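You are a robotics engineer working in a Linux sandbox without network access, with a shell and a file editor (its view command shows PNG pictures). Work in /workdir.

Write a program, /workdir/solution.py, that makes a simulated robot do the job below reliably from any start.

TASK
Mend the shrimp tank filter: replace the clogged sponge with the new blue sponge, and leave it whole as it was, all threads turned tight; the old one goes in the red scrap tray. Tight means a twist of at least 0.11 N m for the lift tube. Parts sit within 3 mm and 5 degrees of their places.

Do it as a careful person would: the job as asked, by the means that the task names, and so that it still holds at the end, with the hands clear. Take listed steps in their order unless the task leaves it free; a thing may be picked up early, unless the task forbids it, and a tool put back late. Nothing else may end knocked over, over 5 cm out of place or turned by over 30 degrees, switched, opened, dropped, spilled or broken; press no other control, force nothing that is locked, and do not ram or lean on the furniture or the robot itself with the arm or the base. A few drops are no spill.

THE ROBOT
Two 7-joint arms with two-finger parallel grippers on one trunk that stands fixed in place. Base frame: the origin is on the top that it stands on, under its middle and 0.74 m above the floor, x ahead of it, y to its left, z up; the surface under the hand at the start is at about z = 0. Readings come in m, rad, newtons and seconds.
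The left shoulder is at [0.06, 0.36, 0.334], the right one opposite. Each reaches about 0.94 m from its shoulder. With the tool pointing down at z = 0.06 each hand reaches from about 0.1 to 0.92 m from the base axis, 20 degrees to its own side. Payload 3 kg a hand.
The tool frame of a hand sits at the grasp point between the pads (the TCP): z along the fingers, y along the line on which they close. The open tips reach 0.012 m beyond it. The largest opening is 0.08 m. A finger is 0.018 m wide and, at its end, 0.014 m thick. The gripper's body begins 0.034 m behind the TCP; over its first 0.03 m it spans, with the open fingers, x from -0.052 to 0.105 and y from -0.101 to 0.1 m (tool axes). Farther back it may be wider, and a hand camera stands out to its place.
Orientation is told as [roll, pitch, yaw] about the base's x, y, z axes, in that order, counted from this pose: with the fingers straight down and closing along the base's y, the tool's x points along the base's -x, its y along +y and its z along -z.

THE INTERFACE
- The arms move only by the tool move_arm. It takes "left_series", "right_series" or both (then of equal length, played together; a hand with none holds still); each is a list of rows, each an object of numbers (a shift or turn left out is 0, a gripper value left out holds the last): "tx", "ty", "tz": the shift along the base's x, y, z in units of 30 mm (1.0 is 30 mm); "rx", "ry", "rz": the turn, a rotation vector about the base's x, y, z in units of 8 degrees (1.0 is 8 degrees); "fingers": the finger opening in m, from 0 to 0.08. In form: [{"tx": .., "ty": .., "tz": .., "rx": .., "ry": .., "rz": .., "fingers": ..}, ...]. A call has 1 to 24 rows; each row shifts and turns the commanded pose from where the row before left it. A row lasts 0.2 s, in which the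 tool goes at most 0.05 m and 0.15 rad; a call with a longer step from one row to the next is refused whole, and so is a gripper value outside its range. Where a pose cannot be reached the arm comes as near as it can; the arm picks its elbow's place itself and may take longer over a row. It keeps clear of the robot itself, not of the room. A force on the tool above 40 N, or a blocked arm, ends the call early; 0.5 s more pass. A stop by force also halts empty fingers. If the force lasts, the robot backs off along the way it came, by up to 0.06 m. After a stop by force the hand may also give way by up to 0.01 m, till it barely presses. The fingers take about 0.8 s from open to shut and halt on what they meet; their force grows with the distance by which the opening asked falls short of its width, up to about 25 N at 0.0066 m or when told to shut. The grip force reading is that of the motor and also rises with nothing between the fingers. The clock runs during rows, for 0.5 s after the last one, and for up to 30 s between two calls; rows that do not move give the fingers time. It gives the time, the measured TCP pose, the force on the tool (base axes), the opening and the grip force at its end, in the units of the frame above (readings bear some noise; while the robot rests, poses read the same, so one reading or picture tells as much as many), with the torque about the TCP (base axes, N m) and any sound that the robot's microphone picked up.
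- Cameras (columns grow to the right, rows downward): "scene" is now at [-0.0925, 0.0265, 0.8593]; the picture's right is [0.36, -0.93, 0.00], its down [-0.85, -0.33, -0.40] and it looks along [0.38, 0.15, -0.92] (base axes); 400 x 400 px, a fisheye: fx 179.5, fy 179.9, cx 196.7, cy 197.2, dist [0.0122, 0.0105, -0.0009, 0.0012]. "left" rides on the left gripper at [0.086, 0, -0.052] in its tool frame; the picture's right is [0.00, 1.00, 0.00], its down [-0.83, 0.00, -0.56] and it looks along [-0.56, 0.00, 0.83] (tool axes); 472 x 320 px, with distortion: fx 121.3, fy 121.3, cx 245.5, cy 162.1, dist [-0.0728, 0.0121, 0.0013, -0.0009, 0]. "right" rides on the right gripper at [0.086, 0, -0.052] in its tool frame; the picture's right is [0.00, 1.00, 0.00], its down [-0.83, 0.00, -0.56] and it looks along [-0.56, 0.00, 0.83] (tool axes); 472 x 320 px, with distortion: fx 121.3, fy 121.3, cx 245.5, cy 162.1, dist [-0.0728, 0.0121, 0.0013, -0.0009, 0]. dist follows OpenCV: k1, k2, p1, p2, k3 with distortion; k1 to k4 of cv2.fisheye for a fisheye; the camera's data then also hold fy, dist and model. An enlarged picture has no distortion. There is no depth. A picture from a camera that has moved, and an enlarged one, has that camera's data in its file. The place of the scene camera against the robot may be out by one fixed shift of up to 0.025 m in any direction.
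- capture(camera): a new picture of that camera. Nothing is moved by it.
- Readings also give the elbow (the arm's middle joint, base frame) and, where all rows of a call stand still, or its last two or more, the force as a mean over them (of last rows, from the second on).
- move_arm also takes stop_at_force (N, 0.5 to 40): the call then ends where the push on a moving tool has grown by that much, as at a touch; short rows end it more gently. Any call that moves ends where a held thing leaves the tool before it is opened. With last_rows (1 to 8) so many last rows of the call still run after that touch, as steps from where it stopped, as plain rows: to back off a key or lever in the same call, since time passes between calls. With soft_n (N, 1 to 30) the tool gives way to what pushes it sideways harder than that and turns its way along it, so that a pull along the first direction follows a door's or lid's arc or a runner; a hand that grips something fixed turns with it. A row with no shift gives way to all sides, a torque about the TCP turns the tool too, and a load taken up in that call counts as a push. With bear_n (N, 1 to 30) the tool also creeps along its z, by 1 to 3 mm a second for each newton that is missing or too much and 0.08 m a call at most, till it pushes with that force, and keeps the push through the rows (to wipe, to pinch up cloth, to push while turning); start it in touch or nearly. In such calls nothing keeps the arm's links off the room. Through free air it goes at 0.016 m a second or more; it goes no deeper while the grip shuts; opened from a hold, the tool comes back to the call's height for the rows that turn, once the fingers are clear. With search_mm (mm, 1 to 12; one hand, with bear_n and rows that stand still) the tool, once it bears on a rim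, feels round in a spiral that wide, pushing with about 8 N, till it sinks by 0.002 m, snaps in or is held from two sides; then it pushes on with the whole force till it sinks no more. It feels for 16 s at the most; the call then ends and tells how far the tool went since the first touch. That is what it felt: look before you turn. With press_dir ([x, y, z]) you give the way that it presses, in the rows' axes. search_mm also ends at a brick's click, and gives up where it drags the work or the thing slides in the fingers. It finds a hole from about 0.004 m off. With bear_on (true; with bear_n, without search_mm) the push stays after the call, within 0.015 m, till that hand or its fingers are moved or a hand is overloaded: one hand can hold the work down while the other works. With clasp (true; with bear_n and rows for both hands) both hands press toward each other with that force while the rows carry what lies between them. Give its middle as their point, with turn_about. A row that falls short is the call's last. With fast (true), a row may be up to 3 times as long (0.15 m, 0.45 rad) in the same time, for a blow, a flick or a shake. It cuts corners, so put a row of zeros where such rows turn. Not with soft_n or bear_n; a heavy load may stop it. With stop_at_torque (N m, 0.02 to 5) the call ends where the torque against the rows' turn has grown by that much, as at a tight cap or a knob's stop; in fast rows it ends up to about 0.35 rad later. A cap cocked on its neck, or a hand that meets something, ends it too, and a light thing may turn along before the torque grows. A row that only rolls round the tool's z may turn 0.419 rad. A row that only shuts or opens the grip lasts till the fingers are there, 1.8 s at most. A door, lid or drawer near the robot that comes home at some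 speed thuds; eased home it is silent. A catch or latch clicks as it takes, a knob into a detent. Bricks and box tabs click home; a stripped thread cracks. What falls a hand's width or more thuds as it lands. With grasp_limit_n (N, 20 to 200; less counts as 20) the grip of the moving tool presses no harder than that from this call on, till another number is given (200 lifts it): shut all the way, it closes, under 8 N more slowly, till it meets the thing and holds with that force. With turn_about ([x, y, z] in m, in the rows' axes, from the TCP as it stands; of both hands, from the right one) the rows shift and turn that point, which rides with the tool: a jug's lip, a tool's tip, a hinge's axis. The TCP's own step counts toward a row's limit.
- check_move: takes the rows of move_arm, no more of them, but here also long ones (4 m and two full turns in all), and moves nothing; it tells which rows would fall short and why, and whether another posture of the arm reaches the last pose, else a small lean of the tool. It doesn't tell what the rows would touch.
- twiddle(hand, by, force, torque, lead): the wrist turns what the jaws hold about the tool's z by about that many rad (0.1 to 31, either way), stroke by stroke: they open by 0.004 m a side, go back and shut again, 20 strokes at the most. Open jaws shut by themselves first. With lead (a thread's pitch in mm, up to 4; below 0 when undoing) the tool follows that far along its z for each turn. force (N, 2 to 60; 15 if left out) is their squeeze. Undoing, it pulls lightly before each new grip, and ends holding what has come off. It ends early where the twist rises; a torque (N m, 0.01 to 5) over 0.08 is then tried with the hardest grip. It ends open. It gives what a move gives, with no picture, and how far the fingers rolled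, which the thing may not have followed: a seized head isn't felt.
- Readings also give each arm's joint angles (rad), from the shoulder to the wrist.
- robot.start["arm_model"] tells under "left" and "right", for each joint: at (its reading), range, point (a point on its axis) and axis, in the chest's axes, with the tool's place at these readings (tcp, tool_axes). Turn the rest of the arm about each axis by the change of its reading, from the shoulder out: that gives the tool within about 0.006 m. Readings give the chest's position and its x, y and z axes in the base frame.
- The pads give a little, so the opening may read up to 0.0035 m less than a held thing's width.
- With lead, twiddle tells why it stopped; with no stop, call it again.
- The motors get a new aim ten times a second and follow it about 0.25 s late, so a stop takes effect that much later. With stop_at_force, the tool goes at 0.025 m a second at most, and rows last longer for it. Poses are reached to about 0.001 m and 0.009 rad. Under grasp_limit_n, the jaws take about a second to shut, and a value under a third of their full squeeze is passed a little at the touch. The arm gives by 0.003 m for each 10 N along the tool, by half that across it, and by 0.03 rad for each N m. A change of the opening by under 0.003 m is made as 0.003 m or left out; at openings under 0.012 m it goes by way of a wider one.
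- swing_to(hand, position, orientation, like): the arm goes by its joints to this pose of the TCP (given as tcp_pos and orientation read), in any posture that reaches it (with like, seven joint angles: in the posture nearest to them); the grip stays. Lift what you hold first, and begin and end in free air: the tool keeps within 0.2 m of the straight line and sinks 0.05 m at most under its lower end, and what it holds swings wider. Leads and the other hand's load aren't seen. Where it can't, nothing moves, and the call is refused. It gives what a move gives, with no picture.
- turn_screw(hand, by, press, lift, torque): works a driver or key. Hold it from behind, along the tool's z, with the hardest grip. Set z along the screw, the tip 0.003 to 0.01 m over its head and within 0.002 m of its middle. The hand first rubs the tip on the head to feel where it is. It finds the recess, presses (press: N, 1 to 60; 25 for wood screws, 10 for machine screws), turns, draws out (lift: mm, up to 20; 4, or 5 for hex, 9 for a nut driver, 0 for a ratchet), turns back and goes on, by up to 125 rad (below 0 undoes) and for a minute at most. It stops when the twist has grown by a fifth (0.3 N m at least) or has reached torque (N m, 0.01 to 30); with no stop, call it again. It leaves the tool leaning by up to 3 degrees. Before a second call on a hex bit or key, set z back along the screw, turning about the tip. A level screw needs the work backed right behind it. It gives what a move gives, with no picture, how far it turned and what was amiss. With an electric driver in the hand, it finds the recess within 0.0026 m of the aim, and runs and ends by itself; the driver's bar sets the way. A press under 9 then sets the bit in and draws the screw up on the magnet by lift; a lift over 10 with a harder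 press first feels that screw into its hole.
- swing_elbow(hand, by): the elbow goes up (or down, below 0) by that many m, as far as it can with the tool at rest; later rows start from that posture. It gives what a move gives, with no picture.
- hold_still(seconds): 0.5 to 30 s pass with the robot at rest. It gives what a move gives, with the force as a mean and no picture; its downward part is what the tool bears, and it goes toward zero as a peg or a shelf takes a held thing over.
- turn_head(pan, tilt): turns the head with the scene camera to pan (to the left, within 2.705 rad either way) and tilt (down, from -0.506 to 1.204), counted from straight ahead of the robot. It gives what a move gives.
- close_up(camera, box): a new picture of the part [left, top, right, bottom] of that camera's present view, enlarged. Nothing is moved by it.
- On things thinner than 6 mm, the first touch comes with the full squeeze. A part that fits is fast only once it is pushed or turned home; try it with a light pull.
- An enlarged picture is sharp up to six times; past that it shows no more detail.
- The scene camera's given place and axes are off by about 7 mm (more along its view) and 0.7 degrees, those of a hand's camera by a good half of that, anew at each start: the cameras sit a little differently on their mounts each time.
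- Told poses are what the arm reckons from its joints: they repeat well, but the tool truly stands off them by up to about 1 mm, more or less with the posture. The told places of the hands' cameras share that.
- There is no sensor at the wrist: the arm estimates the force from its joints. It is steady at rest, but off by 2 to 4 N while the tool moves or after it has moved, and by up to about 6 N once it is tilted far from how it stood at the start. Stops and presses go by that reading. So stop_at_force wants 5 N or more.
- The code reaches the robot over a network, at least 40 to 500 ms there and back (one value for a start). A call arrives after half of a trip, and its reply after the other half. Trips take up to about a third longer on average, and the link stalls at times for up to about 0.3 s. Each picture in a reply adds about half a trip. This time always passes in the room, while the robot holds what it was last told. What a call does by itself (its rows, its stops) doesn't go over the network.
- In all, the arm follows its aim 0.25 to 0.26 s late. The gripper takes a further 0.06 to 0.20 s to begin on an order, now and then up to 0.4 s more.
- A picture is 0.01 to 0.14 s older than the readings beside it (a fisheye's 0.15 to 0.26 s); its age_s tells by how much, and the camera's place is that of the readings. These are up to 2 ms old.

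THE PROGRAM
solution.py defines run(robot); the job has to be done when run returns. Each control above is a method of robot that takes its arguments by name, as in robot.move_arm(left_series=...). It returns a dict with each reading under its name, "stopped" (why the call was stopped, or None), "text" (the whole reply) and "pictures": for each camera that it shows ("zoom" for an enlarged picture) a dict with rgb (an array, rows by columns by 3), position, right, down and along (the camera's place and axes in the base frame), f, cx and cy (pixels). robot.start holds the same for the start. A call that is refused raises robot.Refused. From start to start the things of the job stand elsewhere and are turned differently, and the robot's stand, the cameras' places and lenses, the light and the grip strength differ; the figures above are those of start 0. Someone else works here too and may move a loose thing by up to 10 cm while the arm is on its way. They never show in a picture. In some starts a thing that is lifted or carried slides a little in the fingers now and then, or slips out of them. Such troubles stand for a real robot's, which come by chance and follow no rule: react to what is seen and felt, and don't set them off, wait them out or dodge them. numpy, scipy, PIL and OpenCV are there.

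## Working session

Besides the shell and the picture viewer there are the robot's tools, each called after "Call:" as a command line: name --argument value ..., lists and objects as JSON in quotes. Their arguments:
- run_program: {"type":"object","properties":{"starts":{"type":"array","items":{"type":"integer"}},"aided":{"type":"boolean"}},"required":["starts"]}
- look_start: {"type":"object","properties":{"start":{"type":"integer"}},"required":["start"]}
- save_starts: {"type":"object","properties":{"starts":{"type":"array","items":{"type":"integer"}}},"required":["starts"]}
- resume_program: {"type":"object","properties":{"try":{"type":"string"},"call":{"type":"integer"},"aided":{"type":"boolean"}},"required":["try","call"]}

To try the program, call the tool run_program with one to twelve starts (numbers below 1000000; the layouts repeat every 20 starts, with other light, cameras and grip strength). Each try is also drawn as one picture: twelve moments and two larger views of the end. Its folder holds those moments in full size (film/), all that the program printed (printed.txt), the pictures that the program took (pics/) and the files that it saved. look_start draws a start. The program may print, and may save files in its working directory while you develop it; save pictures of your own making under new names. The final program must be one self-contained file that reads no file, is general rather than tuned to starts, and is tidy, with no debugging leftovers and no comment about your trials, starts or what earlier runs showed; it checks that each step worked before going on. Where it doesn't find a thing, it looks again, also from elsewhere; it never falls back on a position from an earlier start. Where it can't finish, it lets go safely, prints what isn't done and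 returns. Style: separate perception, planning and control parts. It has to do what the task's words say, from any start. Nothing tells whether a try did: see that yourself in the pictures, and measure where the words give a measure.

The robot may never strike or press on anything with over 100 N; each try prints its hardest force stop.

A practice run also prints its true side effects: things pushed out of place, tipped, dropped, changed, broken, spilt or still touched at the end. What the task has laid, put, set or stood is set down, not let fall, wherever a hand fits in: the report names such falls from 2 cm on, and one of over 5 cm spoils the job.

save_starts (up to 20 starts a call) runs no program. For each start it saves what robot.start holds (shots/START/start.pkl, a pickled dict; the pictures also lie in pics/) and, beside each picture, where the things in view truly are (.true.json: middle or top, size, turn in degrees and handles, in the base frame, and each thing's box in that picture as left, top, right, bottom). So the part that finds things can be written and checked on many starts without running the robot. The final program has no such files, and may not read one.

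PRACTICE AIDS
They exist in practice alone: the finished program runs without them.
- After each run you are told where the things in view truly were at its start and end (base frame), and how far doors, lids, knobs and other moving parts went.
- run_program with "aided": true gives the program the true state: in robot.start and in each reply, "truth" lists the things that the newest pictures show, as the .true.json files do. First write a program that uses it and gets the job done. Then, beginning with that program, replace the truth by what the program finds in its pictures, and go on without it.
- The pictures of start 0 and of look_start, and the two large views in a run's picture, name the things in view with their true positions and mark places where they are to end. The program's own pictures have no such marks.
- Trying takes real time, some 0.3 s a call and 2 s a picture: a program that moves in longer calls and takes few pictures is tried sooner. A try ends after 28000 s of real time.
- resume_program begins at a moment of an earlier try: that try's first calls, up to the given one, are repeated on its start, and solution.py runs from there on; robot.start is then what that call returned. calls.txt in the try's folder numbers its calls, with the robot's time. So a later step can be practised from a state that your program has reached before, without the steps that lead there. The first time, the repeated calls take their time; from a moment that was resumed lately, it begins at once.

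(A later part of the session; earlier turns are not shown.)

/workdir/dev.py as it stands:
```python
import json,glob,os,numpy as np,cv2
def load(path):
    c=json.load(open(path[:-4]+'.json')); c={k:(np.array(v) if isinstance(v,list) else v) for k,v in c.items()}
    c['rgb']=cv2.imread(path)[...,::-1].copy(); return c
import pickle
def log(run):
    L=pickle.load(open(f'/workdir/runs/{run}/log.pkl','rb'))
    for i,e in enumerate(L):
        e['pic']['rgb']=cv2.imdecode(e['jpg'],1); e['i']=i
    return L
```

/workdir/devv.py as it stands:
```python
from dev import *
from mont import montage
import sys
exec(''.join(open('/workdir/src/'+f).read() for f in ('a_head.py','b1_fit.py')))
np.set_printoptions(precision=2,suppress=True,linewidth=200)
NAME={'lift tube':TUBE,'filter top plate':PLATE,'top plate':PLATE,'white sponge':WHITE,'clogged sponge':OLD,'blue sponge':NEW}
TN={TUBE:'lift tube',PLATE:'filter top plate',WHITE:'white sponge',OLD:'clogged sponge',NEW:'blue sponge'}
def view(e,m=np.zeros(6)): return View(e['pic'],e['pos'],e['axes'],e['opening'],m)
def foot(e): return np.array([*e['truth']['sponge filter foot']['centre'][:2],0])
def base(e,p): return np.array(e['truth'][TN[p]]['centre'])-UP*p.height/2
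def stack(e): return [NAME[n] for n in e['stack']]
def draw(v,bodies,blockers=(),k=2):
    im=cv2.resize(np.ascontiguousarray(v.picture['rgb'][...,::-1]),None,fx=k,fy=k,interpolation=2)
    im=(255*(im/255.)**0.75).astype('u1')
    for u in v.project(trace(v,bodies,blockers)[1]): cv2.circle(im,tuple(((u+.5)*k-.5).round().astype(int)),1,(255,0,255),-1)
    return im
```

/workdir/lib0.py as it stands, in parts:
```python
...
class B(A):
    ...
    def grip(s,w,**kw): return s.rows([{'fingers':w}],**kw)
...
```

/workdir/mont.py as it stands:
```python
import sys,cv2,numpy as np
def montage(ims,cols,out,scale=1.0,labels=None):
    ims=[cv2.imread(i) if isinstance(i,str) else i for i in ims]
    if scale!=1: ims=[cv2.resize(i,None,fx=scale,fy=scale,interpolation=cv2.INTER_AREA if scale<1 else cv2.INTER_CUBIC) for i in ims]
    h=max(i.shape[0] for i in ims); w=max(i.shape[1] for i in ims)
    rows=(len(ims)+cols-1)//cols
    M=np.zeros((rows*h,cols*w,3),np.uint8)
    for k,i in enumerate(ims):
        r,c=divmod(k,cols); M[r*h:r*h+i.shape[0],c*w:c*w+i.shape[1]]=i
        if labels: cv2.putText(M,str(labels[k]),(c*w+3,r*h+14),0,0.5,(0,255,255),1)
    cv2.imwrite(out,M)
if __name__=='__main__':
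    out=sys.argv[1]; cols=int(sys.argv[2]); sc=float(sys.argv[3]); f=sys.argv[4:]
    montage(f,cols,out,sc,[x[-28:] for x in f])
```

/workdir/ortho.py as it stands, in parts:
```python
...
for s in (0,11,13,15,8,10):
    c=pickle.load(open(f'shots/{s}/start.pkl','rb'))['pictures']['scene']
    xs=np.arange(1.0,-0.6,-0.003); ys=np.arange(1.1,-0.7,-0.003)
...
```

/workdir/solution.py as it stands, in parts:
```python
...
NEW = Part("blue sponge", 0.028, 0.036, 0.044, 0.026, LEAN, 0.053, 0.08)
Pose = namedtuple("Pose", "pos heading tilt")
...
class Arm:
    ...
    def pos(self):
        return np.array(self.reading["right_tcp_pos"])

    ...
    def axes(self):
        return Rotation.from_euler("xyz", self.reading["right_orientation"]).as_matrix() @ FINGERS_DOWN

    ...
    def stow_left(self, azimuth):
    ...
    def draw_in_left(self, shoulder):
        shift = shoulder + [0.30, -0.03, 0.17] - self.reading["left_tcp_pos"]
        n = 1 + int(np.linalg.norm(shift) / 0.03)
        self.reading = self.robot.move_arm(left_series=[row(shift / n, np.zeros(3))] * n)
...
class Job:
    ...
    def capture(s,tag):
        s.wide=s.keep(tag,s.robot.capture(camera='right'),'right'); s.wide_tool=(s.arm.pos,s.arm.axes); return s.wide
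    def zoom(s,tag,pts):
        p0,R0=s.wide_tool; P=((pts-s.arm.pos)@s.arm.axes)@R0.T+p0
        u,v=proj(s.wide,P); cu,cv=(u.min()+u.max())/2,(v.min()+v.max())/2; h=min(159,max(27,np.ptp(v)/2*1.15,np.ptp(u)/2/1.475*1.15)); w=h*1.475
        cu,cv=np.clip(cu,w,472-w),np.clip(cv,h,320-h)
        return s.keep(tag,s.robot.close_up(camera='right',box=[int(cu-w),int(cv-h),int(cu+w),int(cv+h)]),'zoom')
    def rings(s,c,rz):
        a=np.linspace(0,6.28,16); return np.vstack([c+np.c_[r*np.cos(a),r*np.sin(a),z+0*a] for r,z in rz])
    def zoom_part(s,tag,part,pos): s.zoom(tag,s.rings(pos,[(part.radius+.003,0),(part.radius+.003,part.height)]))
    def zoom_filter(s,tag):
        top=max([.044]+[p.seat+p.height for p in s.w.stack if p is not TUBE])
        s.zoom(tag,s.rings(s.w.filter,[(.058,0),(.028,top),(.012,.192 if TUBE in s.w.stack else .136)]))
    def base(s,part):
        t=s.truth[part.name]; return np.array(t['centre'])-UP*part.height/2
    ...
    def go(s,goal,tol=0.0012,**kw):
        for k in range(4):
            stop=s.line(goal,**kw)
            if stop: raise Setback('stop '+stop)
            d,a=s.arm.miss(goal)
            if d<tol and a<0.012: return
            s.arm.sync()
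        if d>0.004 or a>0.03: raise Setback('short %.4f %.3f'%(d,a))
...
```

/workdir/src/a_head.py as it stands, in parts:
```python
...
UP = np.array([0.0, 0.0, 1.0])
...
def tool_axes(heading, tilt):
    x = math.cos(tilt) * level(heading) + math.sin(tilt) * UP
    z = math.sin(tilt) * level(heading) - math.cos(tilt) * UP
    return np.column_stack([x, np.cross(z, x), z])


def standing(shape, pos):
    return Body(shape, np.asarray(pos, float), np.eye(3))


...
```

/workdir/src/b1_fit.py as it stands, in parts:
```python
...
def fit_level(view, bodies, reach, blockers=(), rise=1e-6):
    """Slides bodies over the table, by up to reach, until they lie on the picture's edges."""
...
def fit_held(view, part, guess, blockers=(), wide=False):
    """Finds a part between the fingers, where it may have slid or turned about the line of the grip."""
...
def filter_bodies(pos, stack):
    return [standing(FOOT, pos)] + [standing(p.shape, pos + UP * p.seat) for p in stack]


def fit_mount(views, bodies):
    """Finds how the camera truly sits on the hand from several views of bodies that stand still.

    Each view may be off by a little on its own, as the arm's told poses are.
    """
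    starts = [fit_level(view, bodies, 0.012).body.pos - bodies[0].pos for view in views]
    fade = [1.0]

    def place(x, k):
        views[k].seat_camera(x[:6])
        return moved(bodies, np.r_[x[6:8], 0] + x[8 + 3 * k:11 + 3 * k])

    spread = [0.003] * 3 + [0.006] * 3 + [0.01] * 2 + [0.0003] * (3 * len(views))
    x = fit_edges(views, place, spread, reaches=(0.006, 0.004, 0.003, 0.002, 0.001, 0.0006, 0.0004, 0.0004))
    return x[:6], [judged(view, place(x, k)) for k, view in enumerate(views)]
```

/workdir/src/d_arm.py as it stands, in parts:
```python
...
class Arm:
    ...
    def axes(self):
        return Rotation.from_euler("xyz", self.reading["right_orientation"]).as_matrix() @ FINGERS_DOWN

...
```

View /workdir/v/a.png

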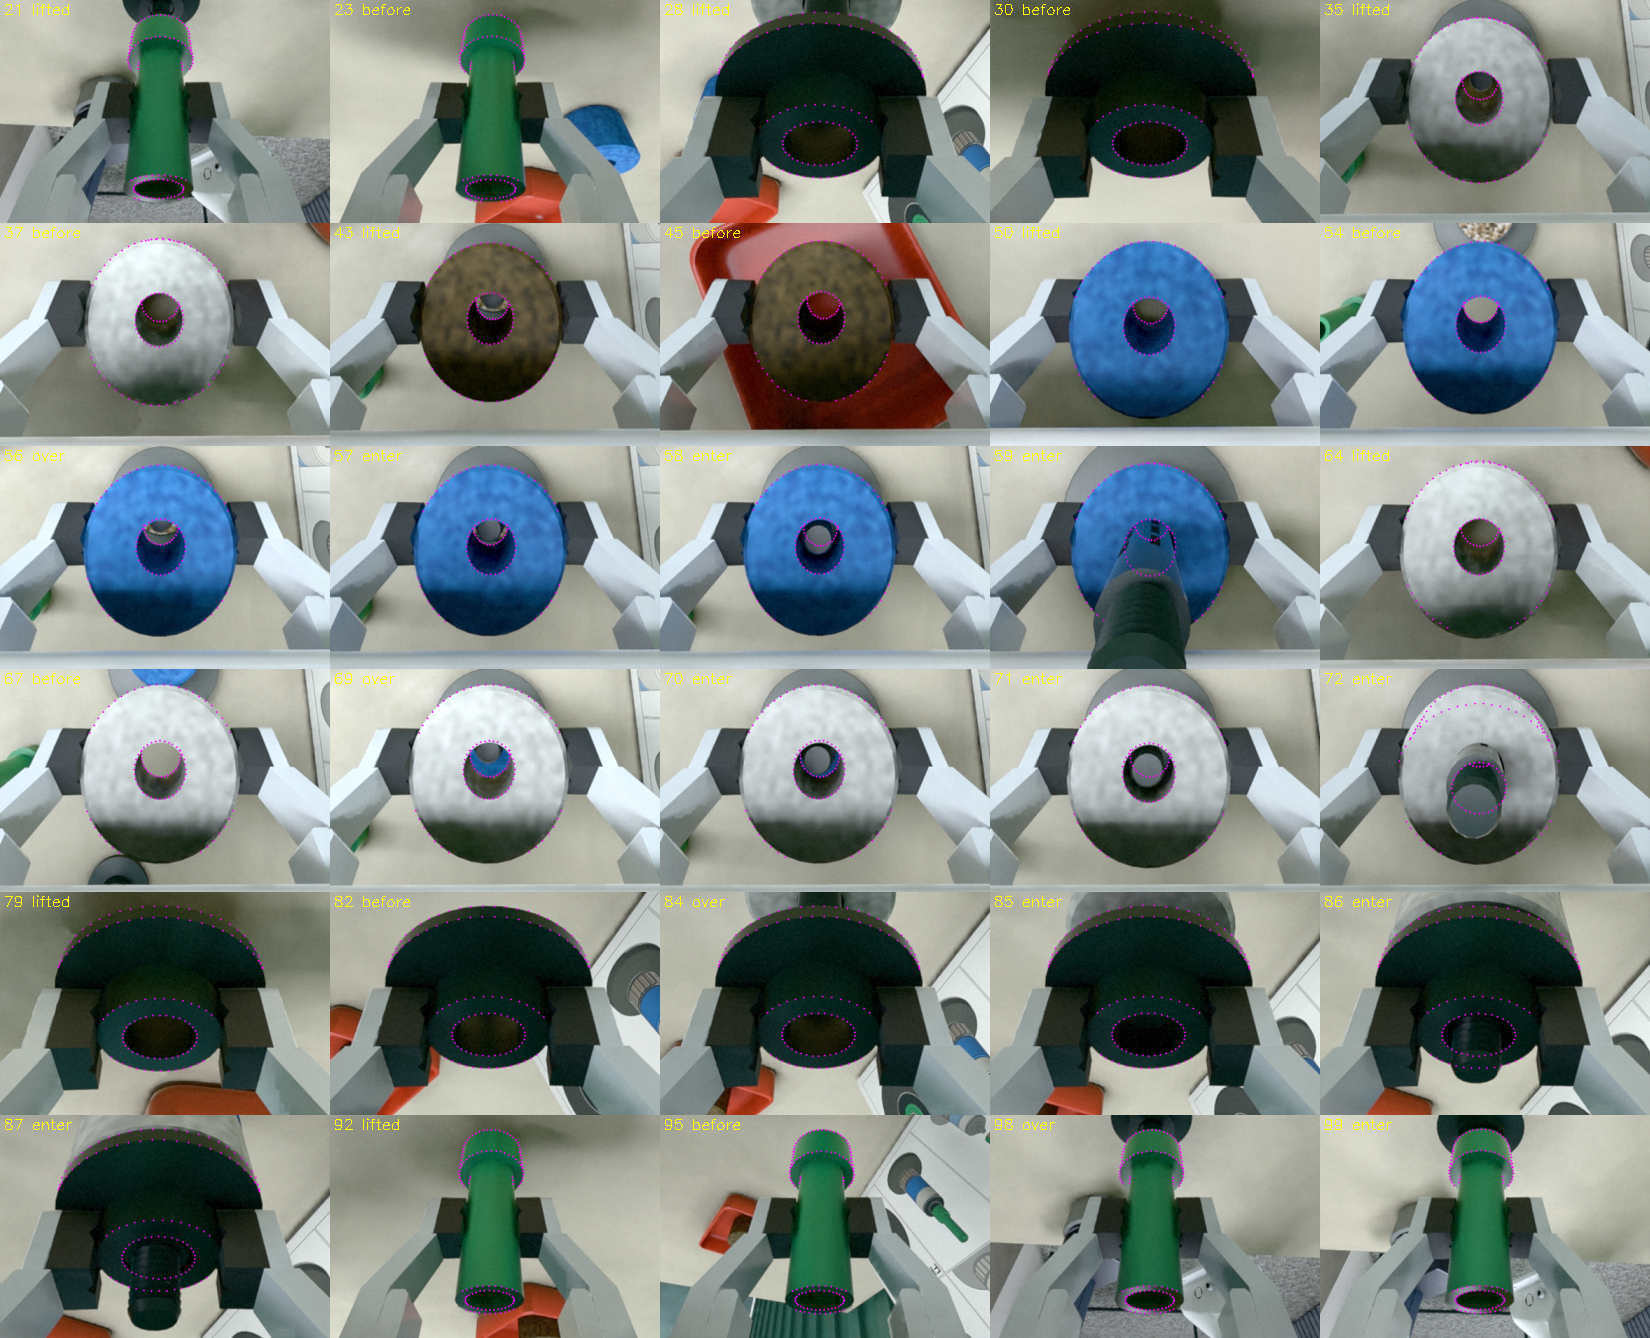

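```bash
cd /workdir && python3 - <<'E'
s=open('src/b1_fit.py').read()
s=s.replace("""    starts = [fit_level(view, bodies, 0.012).body.pos - bodies[0].pos for view in views]
    fade = [1.0]

""","")
open('src/b1_fit.py','w').write(s)
E
cat > t_cal.py <<'E'
from devv import *
for run in sys.argv[1:]:
    L=log(run); Z=[e for e in L if 'dist' not in e['pic']]
    c0=[e for e in Z if e['tag']=='calib']; sv=[e for e in L if e['tag'] in('survey',)]; ar=[e for e in Z if e['tag']=='around'][:1]; st=[e for e in Z if e['tag']=='stroke'][:1]; hv=[e for e in Z if e['tag']=='hover'][:1]
    for name,cal in (('c+s',c0+sv),('c+s+a',c0+sv+ar),('c2+s+a+h',c0[1:3]+sv+ar+hv),('s+a+h',sv+ar+hv)):
        m,ms=fit_mount([view(e) for e in cal],filter_bodies(foot(cal[0]),stack(cal[0])))
        print(run,name,m[:3]*1000,np.degrees(m[3:]),np.round([q.score for q in ms],2))
        E={}
        for e in Z:
            if e['held'] and e['tag'] in('lifted','before'):
                p=NAME[e['held']]; v=view(e,m)
                q=fit_held(v,p,standing(p.shape,e['pos']-UP*p.grip.height),wide=True)
                c=q.body.pos+q.body.axes[:,2]*p.height/2
                R=tool_axes(math.atan2(e['axes'][0,1],-e['axes'][1,1]),0)
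                E.setdefault('sponge' if p.grip.tilt else p.name,[]).append((c-e['truth'][TN[p]]['centre'])@R*1000)
        print('     ',{k:np.mean(v,0) for k,v in E.items()})
E
python3 t_cal.py 012_start2 012_start16
```

```text
012_start2 c+s [1.47 1.23 4.14] [-0.72  0.38 -0.09] [0.88 0.87 0.88 0.86 0.65 0.7 ]
      {'lift tube': array([ 1.33,  0.72, -1.28]), 'top plate': array([ 1.77,  0.78, -1.18]), 'sponge': array([ 0.36,  0.83, -1.14])}
012_start2 c+s+a [1.41 1.22 4.42] [-0.71  0.4  -0.1 ] [0.88 0.87 0.88 0.86 0.65 0.7  0.85]
      {'lift tube': array([ 1.2 ,  0.69, -1.03]), 'top plate': array([ 1.64,  0.75, -0.93]), 'sponge': array([ 0.39,  0.79, -0.92])}
012_start2 c2+s+a+h [1.24 1.23 4.43] [-0.72  0.44 -0.12] [0.87 0.88 0.65 0.7  0.85 0.87]
      {'lift tube': array([ 1.18,  0.59, -1.05]), 'top plate': array([ 1.61,  0.65, -0.94]), 'sponge': array([ 0.35,  0.69, -0.88])}
012_start2 s+a+h [0.95 1.53 4.91] [-0.69  0.46 -0.06] [0.65 0.7  0.85 0.87]
      {'lift tube': array([ 0.69,  0.29, -0.77]), 'top plate': array([ 1.13,  0.36, -0.66]), 'sponge': array([ 0.13,  0.39, -0.18])}
012_start16 c+s [ 1.7  -2.2  -5.86] [-0.1   0.19 -0.34] [0.86 0.87 0.83 0.82 0.66 0.66]
      {'lift tube': array([ 0.08,  0.03, -0.87]), 'top plate': array([ 0.6 ,  0.13, -0.91]), 'sponge': array([-0.07,  0.01, -0.13])}
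012_start16 c+s+a [ 1.84 -2.33 -5.75] [-0.14  0.18 -0.34] [0.86 0.87 0.83 0.82 0.66 0.66 0.83]
      {'lift tube': array([ 0.07,  0.13, -0.76]), 'top plate': array([ 0.6 ,  0.23, -0.81]), 'sponge': array([-0.15,  0.11,  0.02])}
012_start16 c2+s+a+h [ 1.82 -2.56 -5.82] [-0.2   0.18 -0.32] [0.87 0.83 0.66 0.66 0.83 0.86]
      {'lift tube': array([ 0.26,  0.11, -0.83]), 'top plate': array([ 0.75,  0.2 , -0.83]), 'sponge': array([-0.06,  0.09, -0.13])}
012_start16 s+a+h [-0.12 -3.37 -6.07] [-0.57  0.22 -0.36] [0.66 0.66 0.83 0.86]
      {'lift tube': array([ 0.58, -1.7 , -1.09]), 'top plate': array([ 1.12, -1.64, -1.14]), 'sponge': array([ 0.1 , -1.71, -0.76])}
```

```bash
cd /workdir && sed -i "s/append((c-e\['truth'\]\[TN\[p\]\]\['centre'\])@R\*1000)/append(np.r_[(q.body.pos-e['pos']+UP*p.grip.height)@R*1000,(base(e,p)-e['pos']+UP*p.grip.height)@R*1000])/" t_cal.py && sed -i "s/for name,cal in .*/for name,cal in (('c+s+a',c0+sv+ar),):/" t_cal.py && python3 t_cal.py 012_start2 012_start16; cat runs/012_start2/printed.txt | head -150
```

```text
012_start2 c+s+a [1.41 1.22 4.42] [-0.71  0.4  -0.1 ] [0.88 0.87 0.88 0.86 0.65 0.7  0.85]
      {'lift tube': array([ 0.76,  0.1 , -1.04, -0.1 , -0.65,  0.  ]), 'top plate': array([ 0.88,  0.14, -0.83, -0.7 , -0.61,  0.1 ]), 'sponge': array([ 0.09,  0.12,  3.31, -0.29, -0.68,  4.24])}
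012_start16 c+s+a [ 1.84 -2.33 -5.75] [-0.14  0.18 -0.34] [0.86 0.87 0.83 0.82 0.66 0.66 0.83]
      {'lift tube': array([-0.38,  0.69, -0.06, -0.42,  0.42,  0.7 ]), 'top plate': array([ 0.17,  0.36, -0.67, -0.4 ,  0.11,  0.13]), 'sponge': array([-0.32,  0.28,  2.83, -0.2 ,  0.22,  2.82])}
   2.0 left None
   5.4 left None
  29.1 range ++++++++++++++
  43.4 down None
  51.8 stroke 0 None F 0.42 10.13 11.81 None rise 0.0016 filtf [0.234, 0.141, 0.068] y-55 t0 liftt [0.234, 0.141, 0.159] y-175 t0
  64.9 stroke 1 None F -0.41 6.91 9.58 None rise 0.0021 filtf [0.234, 0.141, 0.068] y-55 t0 liftt [0.234, 0.141, 0.161] y64 t0
  78.0 stroke 2 None F 0.18 9.33 10.4 None rise 0.0016 filtf [0.234, 0.141, 0.068] y-55 t0 liftt [0.234, 0.141, 0.163] y-55 t0
  92.9 stroke 3 None F -0.17 9.36 13.01 [ 0.85  1.31 -5.07] rise 0.0019 filtf [0.234, 0.141, 0.069] y-55 t0 liftt [0.234, 0.141, 0.166] y-175 t0
 107.9 stroke 4 None F -1.14 7.31 7.95 [ 0.27 -0.93 -0.52] rise 0.0009 filtf [0.234, 0.141, 0.068] y-55 t0 liftt [0.234, 0.141, 0.169] y64 t0
 109.2    in hand lifted [-0.2  0.1 -0.2] tilt 0 op 0.0207 30.9
 109.2 put lift tube [ 0.225 -0.02   0.   ]
 109.2    heading rel 90 gap 0.028
 120.9    in hand before [ 0.  -1.1 -0.6] tilt 0 op 0.0206 31.0
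 123.0    set stopped in row 1 (right hand): the force z -0.0003
 126.2     liftt [0.227, -0.02, 0.035] y166 t0
 126.2 pick filter top plate
 126.2    heading rel 90 gap 0.098
 136.5    shut 0.0288 30.9
 138.7    in hand lifted [-0.8 -0.2  0.2] tilt 0 op 0.0288 31.0
 138.7     filtf [0.234, 0.141, 0.068] y-55 t0
 138.7 put filter top plate [ 0.345 -0.115  0.   ]
 138.7    heading rel 90 gap 0.024
 145.2    in hand before [-0.1 -0.6  0. ] tilt 0 op 0.0288 31.0
 147.2    set stopped in row 1 (right hand): the force z 0.0001
 150.4     topp [0.345, -0.115, 0.008] y-85 t0
 150.4 pick white sponge
 150.4    heading rel 70 gap 0.057
 165.2    shut 0.0529 0.0
 168.0    in hand lifted [-0.5 -1.   5.6] tilt 1 op 0.0531 0.5
 168.0     filtf [0.234, 0.141, 0.068] y-55 t0
 168.0 put white sponge [ 0.42  -0.215  0.   ]
 168.0    heading rel 70 gap 0.030
 175.6    in hand before [0.3 0.1 5.4] tilt 1 op 0.0531 0.3
 177.1    set None z -0.0013
 180.1     whits [0.42, -0.215, 0.013] y-100 t0
 180.1 pick clogged sponge
 180.1    heading rel 70 gap 0.033
 192.9    shut 0.0533 0.8
 193.6    slipstop op 0.0532 0.5 z [0.2341 0.1406 0.0727] clogs [0.234, 0.14, 0.063] y-54 t0
 197.3    in hand lifted [-0.8 -0.2  8.9] tilt 1 op 0.0531 0.2
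 197.3     filtf [0.234, 0.141, 0.068] y-55 t0
 197.3 tray (np.float64(0.0012498633521628652), -0.01, 0)
 197.3 put clogged sponge [ 0.511 -0.093  0.004]
 197.3    heading rel 70 gap 0.001
 205.1    in hand before [-0.8 -0.4  9. ] tilt 1 op 0.0531 0.3
 207.2    set None z -0.0006
 210.2     clogs [0.511, -0.094, 0.022] y-91 t0
 210.2 pick blue sponge
 210.2    heading rel 110 gap 0.020
 220.2    shut 0.0532 0.1
 221.4    in hand lifted [-0.3 -0.9  0.9] tilt 0 op 0.0532 0.9
 221.4 mount blue sponge (0, 0)
 221.4    heading rel 70 gap 0.033
 223.6    slipstop op 0.0531 0.7 z [0.3193 0.0639 0.1174] blues [0.32, 0.063, 0.106] y25 t0
 224.9    in hand before [-0.9 -1.1  2.6] tilt 1 op 0.0531 0.1
 227.2    in hand over [-1.4 -0.4  3.1] tilt 2 op 0.0531 0.3
 228.8    z 0.126 None [ 0.5 -0.3 82. ] [-1.3  0.6  0.8]
 228.8    in hand enter [-1.1 -0.5  3.6] tilt 2 op 0.0532 0.5
 230.1    z 0.112 None [-0.2  0.3 67.4] [-1.4 -0.4  0. ]
 230.1    in hand enter [-1.2 -1.2  4. ] tilt 1 op 0.0532 0.8
 233.6    z 0.044 None [ 0.1 -0.3 -0.2] [0.8 1.1 0.2]
 233.6    in hand enter [-0.6 -0.9  2.4] tilt 0 op 0.0533 0.2
 237.7     blues [0.234, 0.141, 0.062] y17 t0 filtf [0.234, 0.141, 0.068] y-55 t0
 237.7 pick white sponge
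 237.7    heading rel 70 gap 0.030
 249.2    shut 0.0528 1.6
 250.4    in hand lifted [ 0.4 -0.9 -0.5] tilt 1 op 0.0528 1.1
 250.4 mount white sponge (0, 0)
 250.4    heading rel 70 gap 0.057
 254.5    in hand before [ 0.4 -1.1  0. ] tilt 0 op 0.0528 0.9
 257.6    in hand over [0.1 0.1 0.4] tilt 0 op 0.0528 0.9
 259.2    z 0.126 None [-0.2  0.1 46.2] [0.6 0.4 0.4]
 259.2    in hand enter [ 0.8 -0.3  0.2] tilt 0 op 0.0528 1.0
 260.5    z 0.112 None [-0.1  0.  32.1] [0.  0.5 0.3]
 260.5    in hand enter [ 0.3 -1.  -0.9] tilt 1 op 0.0528 1.1
 262.6    z 0.08 None [-0.3 -0.1 -0.4] [-1.5 -0.4  0.3]
 262.6    in hand enter [ 0.2 -0.8 -0.4] tilt 0 op 0.0526 0.4
 266.9     whits [0.234, 0.141, 0.093] y-50 t0 filtf [0.234, 0.141, 0.068] y-55 t0
 266.9 pick filter top plate
 266.9    heading rel 90 gap 0.024
 271.1 MOVED [22. 96.  0.]
 271.1    heading rel 90 gap 0.047
 280.2    shut 0.0291 30.9
 281.4    in hand lifted [-0.3 -0.5  0. ] tilt 0 op 0.0291 30.8
 281.4 mount filter top plate (0, 0)
 281.4    heading rel 90 gap 0.098
 286.1    in hand before [-1.5 -1.1  0.2] tilt 0 op 0.0291 31.1
 289.9    in hand over [-0.6 -0.2  0.9] tilt 1 op 0.0291 30.2
 291.5    z 0.126 None [ 0.4 -0.2 19.8] [ 0.2  0.6 -1.1]
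 291.5    in hand enter [-1.1 -1.  -0. ] tilt 1 op 0.0291 31.2
 292.9    z 0.112 None [ 0.3 -0.3  5.7] [ 1.4 -0.3 -0.6]
 292.9    in hand enter [-0.2 -1.2 -0.1] tilt 1 op 0.0291 31.0
 293.8    z 0.106 None [0.6 0.  0.2] [-0.2  0.   0.2]
 293.8    in hand enter [-0.6 -0.3  0.4] tilt 0 op 0.0291 30.7
 296.8     topp [0.234, 0.142, 0.114] y-61 t0 filtf [0.234, 0.141, 0.068] y-55 t0
 296.8 pick lift tube
 296.8    heading rel 90 gap 0.028
 308.4    shut 0.0206 31.0
 309.6    in hand lifted [-0.3 -1.   0.6] tilt 0 op 0.0206 31.1
 309.6 mount lift tube (0, 0)
 309.6    heading rel 90 gap 0.116
 313.2    in hand before [-0.  -0.6  0.2] tilt 1 op 0.0206 31.0
 314.7    in hand over [ 0.4 -0.9  0.6] tilt 0 op 0.0206 30.7
 326.7    in hand over [-0.5  0.5  0.1] tilt 0 op 0.0206 30.6
 328.4    touch stopped in row 1 (right hand): the force [0.1 0.4 9. ] [0.5 0.  1.2]
 328.4    in hand enter [-0.4  0.2  0.2] tilt 0 op 0.0206 31.3
 332.9 stroke 0 stopped in row 10 (right hand): the torque grew by the amount asked; t F 8.5 0.9 turned 74 sink 0.0006 [-0.29, 0.02, 0.22] filtf [0.234, 0.141, 0.068] y-55 t0 liftt [0.234, 0.141, 0.165] y-12 t0
 349.1 stroke 1 None F 8.48 9.5 turned 239 sink 0.0018 [-0.33, 0.09, 0.17] filtf [0.234, 0.141, 0.068] y-55 t0 liftt [0.234, 0.141, 0.163] y108 t0
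 364.9 stroke 2 None F 7.62 8.4 turned 239 sink 0.0020 [-0.39, 0.23, 0.01] filtf [0.235, 0.141, 0.068] y-55 t0 liftt [0.234, 0.141, 0.161] y-132 t0
 382.3 stroke 3 None F 8.29 9.3 turned 239 sink 0.0018 [-0.19, 0.09, 0.07] filtf [0.235, 0.141, 0.068] y-56 t0 liftt [0.235, 0.142, 0.159] y-12 t0
 392.6 stroke 4 stopped in row 7 (right hand): the torque grew by the amount asked; th F 9.43 0.5 turned 35 sink 0.0004 [-0.35, 0.21, 0.07] filtf [0.235, 0.141, 0.068] y-56 t0 liftt [0.235, 0.141, 0.159] y-47 t0
 401.3 stroke 5 stopped in row 12 (right hand): the torque grew by the amount asked; t F 8.23 1.1 turned 92 sink 0.0008 [-0.01, -0.05, 0.13] filtf [0.235, 0.141, 0.068] y-56 t0 liftt [0.235, 0.141, 0.158] y-139 t0
 414.7 stroke 6 stopped in row 4 (right hand): the torque grew by the amount asked; th F 7.63 0.6 turned -141 sink 0.0018 [-0.03, -0.17, 0.01] filtf [0.235, 0.141, 0.068] y-55 t0 liftt [0.235, 0.141, 0.156] y1 t0
```

```bash
cd /workdir; cat t_map.py; ls runs; ls runs/010_start0 runs/010_start0/pics; cat runs/010_start0/solution.py | tail -40; python3 - <<'E'
from devv import *
ims=[]
for r in ('012_start2','012_start16'):
    L=log(r); ims+=[e['pic']['rgb'][...,::-1].copy() for e in L if e['tag']=='survey']+[e['pic']['rgb'][...,::-1].copy() for e in L if e['tag']=='hover' and 'dist' in e['pic']][3:4]
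montage(ims,3,'v/a.png',1.3)
E
```

```text
from dev import *
from mont import montage
def proj(c,P):
    v=P-c['position']; z=np.maximum(v@c['along'],1e-6); x,y=v@c['right']/z,v@c['down']/z
    if 'dist' in c:
        k1,k2,p1,p2,k3=c['dist']; r2=x*x+y*y; k=1+k1*r2+k2*r2*r2+k3*r2**3
        x,y=x*k+2*p1*x*y+p2*(r2+2*x*x),y*k+p1*(r2+2*y*y)+2*p2*x*y
    return c['cx']+c['f']*x,c['cy']+c.get('fy',c['f'])*y
ims=[]
for s in (0,3,11,13,16,8):
    c=load(f'runs/010_start{s}/pics/006_right.png')
    xs=np.arange(0.9,-0.2,-0.004); ys=np.arange(0.7,-0.6,-0.004)
    X,Y=np.meshgrid(xs,ys,indexing='ij'); u,v=proj(c,np.dstack([X,Y,0*X]))
    im=cv2.remap(c['rgb'],u.astype('f'),v.astype('f'),1)
    L=np.log(cv2.GaussianBlur(im.astype('f'),(0,0),1.0)+4)
    a=L[...,0]-L[...,1]; b=L[...,2]-(L[...,0]+L[...,1])/2; l=L.mean(2)
    core=(np.hypot(X-0.33,Y+0.05)<0.25)
    a0,b0,l0=[np.median(q[core]) for q in (a,b,l)]
    print(s,np.round([a0,b0,l0],2),[np.round(np.percentile(q[core]-m,[10,25,75,90]),3) for q,m in ((a,a0),(b,b0),(l,l0))])
    g=lambda q,k:cv2.applyColorMap(np.clip(128+q*k,0,255).astype('u1'),cv2.COLORMAP_JET)
    ims+= [im[...,::-1],g(a-a0,800),g(b-b0,500),g(l-l0,150)]
montage(ims,4,'v/a.png',1)
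002_start2
003_start2
004_start2
005_start2
006_start2
007_start2
008_start2
009_start0
009_start11
009_start13
009_start15
010_start0
010_start11
010_start13
010_start16
010_start3
010_start8
011_start16
011_start2
012_start16
012_start2
runs/010_start0:
calls.txt
film
film.png
pics
printed.txt
solution.py

runs/010_start0/pics:
000_left.json
000_left.png
000_right.json
000_right.png
000_scene.json
000_scene.png
006_right.json
006_right.png
007_zoom.json
007_zoom.png
008_scene.json
008_scene.png
    return C@(R@np.array(m['tcp'])+t)+np.array(S['chest position']), C@R@np.array(m['tool_axes']).T
def run(robot):
    a=B(robot); S=robot.start
    F=a.T('sponge filter foot')[:2]; Bl=a.T('blue sponge')[:2]
    azi=np.arctan2(F[1]-0.36,F[0]-0.06)
    q=[-azi,-0.25,0,0.7,0,1.9,0]
    p,R=fk(S,'left',q); o=Rot.from_matrix(R@R0).as_euler('xyz')
    print('stow',np.round(p,3),np.round(o,2))
    try:
        r=a.upd(robot.swing_to(hand='left',position=[float(x) for x in p],orientation=[float(x) for x in o],like=[float(x) for x in q])); print(r['clock'],r['stopped'],r['left_joint angles'],np.round(q,2))
    except robot.Refused as e: print('refused',e)
    # survey
    P=np.array([0.30,0.03,0.36]); 
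    a.to(P,tilted(np.radians(135),0),step=0.04); a.show('s0')
    a.to(P,tilted(np.radians(225),0),step=0.04); a.to(P,tilted(np.radians(225),np.radians(15)));a.show('s1')
    robot.capture(camera='right')
    robot.close_up(camera='right',box=[100,20,390,216])
    robot.capture(camera='scene')
    def seq(ws):
        rows=[]; p,R=a.cp,a.cR
        for (P,psi,th) in ws:
            Q=tilted(psi,th); d=(np.array(P)-p)/0.03; w=np.degrees(Rot.from_matrix(Q@R.T).as_rotvec())/8
            rows.append({k:float(v) for k,v in zip(('tx','ty','tz','rx','ry','rz'),(*d,*w))}); p,R=np.array(P),Q
        return rows
    def ok(ws):
        try: t=robot.check_move(right_series=seq(ws))['text']
        except robot.Refused as e: return 'R'+str(e)[:60]
        return '+' if 'every row' in t else '-'
    def test(tag,X,z,th,rels,zh=0.26):
        b=az(X); out=[]
        for rel in rels:
            psi=b+np.radians(rel); mid=(psi+np.radians(225))/2
            out.append('%d%s'%(rel,ok([([*(P[:2]),0.3],mid,0),([*P[:2],0.3],psi,th),([*X,zh],psi,th),([*X,z],psi,th)])))
        print(tag,' '.join(out))
    t0=time.time()
    test('tube',F,0.17,0,range(60,381,20))
    test('white',F,0.105,0,range(60,381,20))
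    test('tilt',F,0.072,np.pi/4,range(40,321,20))
    test('blue',Bl,0.028,np.pi/4,range(40,321,20),0.12)
    print('clock',robot.hold_still(seconds=0.5)['clock'],time.time()-t0)
```

View /workdir/v/a.png

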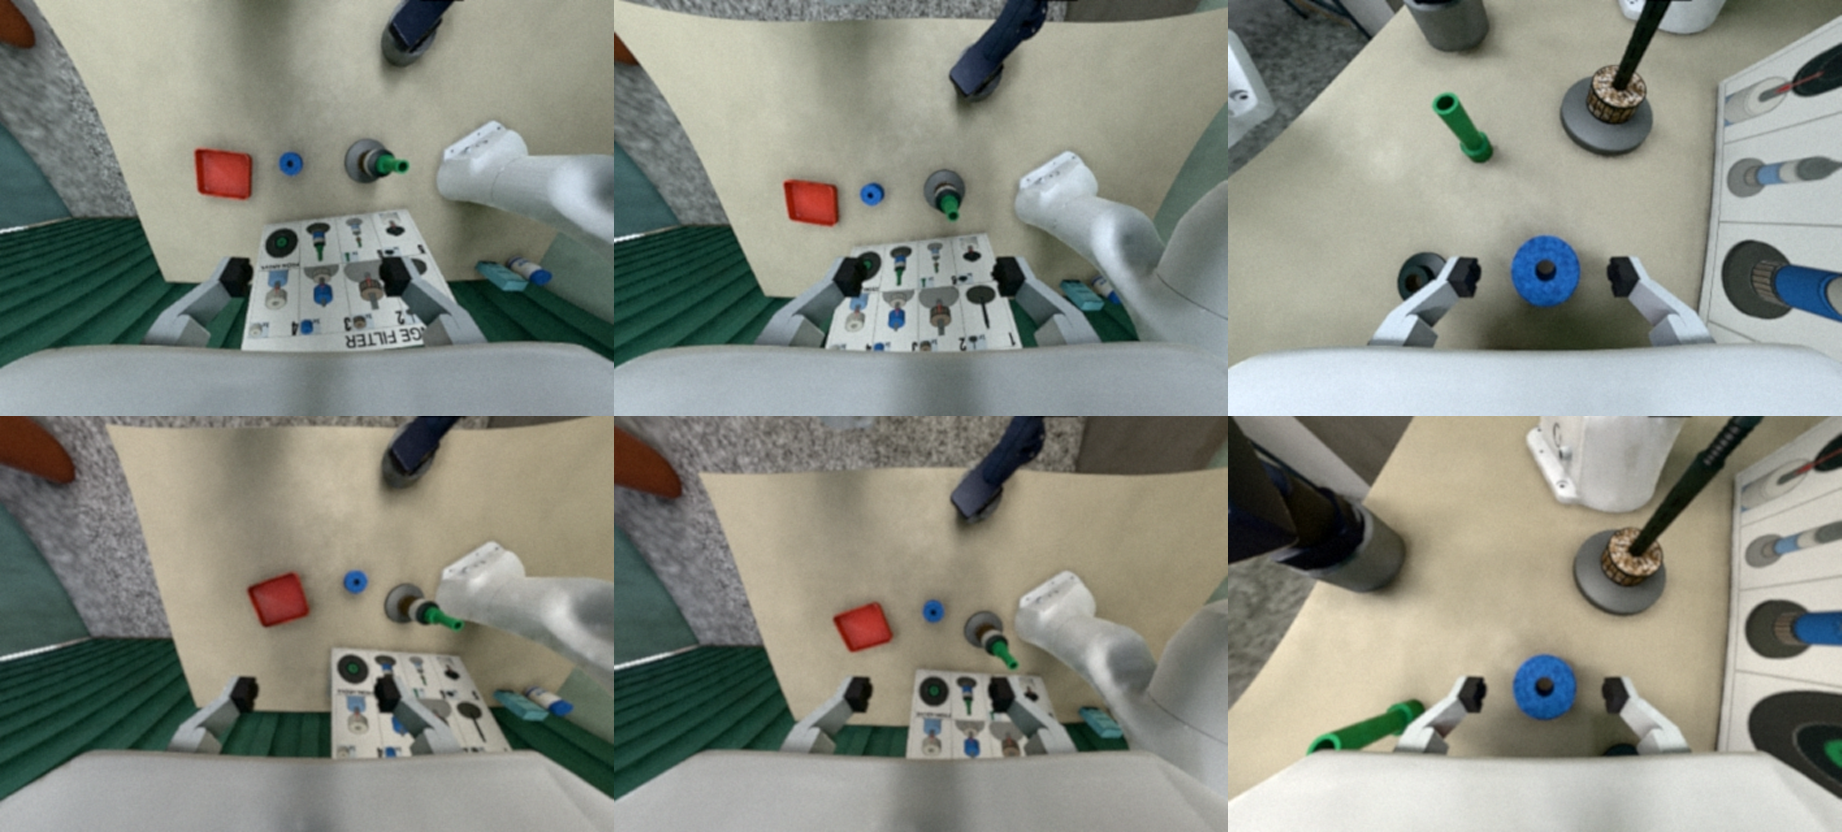

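```bash
cd /workdir && python3 - <<'E'
import pickle,numpy as np
for s in range(20):
    S=pickle.load(open(f'shots/{s}/start.pkl','rb')); print(s,S['right_tcp_pos'],S['right_orientation'],S['left_tcp_pos'],np.round(S['right_joint angles'][6],2))
s=open('runs/012_start2/solution.py').read()
i=s.index('def run(robot):')
s=s[:i]+'''def run(robot):
    j=Job(robot); s=j; a,w=s.arm,s.w
    try:
        a.draw_in_left(w.left_shoulder); l1=a.reading['stopped']; a.stow_left(math.radians(-40)); l2=a.reading['stopped']
        for p in ([0.36,0.09,0.36],[0.24,0.10,0.36]):
            s.go(Pose(np.array(p),math.radians(225),math.radians(15))); s.capture('survey')
            s.foot(); s.zoom_filter('sfilter'); s.zoom_part('sblue',NEW,s.base(NEW))
            t=s.truth['red scrap tray']; s.zoom('stray',s.rings(np.array([*t['centre'][:2],0]),[(.1,0),(.1,.03)]))
        print(l1,l2,a.reading['clock'],a.reading['right_joint angles'])
    finally: pickle.dump(j.log,open('log.pkl','wb'))
'''
open('solution.py','w').write(s)
E
```

```text
0 [0.4777, 0.0843, 0.3941] [0.0, 0.002, -0.002] [0.3414, 0.4437, 0.3438] 0.83
1 [0.6296, -0.063, 0.318] [0.0, 0.0, 0.0] [0.4975, 0.4498, 0.4085] 0.5
2 [0.6484, -0.1504, 0.3659] [0.002, -0.002, -0.002] [0.4654, 0.3108, 0.3373] 0.35
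3 [0.5328, 0.0713, 0.3683] [0.0, 0.0, 0.0] [0.4437, 0.514, 0.324] 0.75
4 [0.4854, 0.0069, 0.398] [0.0, 0.0, -0.002] [0.5402, 0.4341, 0.3837] 0.71
5 [0.4789, 0.076, 0.3514] [0.0, 0.0, 0.0] [0.3258, 0.4495, 0.4146] 0.96
6 [0.6005, 0.0383, 0.3628] [0.0, 0.0, 0.0] [0.3598, 0.4809, 0.397] 0.65
7 [0.5639, -0.0265, 0.3607] [0.0, 0.0, 0.0] [0.5022, 0.4459, 0.3321] 0.6
8 [0.4844, 0.0274, 0.4066] [0.0, 0.0, 0.002] [0.3667, 0.4978, 0.4209] 0.74
9 [0.5456, 0.0003, 0.3683] [0.0, 0.0, 0.0] [0.3562, 0.4409, 0.3833] 0.65
10 [0.5809, -0.1409, 0.3954] [0.0, 0.0, 0.0] [0.4483, 0.3812, 0.332] 0.4
11 [0.5495, 0.107, 0.3309] [0.0, 0.0, 0.0] [0.4542, 0.4818, 0.3776] 0.78
12 [0.4778, 0.0824, 0.3895] [0.0, 0.0, 0.0] [0.3404, 0.5154, 0.3468] 0.82
13 [0.5565, 0.067, 0.35] [-0.002, 0.0, -0.002] [0.3457, 0.4432, 0.3182] 0.73
14 [0.4787, 0.0779, 0.3955] [0.0, 0.0, 0.0] [0.3711, 0.5012, 0.4135] 0.82
15 [0.5552, 0.0725, 0.3459] [0.0, -0.002, -0.002] [0.372, 0.5136, 0.3601] 0.74
16 [0.485, 0.009, 0.3536] [0.0, 0.002, 0.0] [0.4085, 0.5334, 0.3867] 0.72
17 [0.5245, 0.017, 0.3215] [0.002, 0.0, -0.002] [0.4002, 0.4651, 0.4119] 0.7
18 [0.6316, -0.025, 0.4061] [0.0, 0.0, 0.0] [0.3707, 0.4508, 0.4212] 0.55
19 [0.4835, 0.0382, 0.3899] [-0.002, 0.001, 0.0] [0.3645, 0.3831, 0.4213] 0.76
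```

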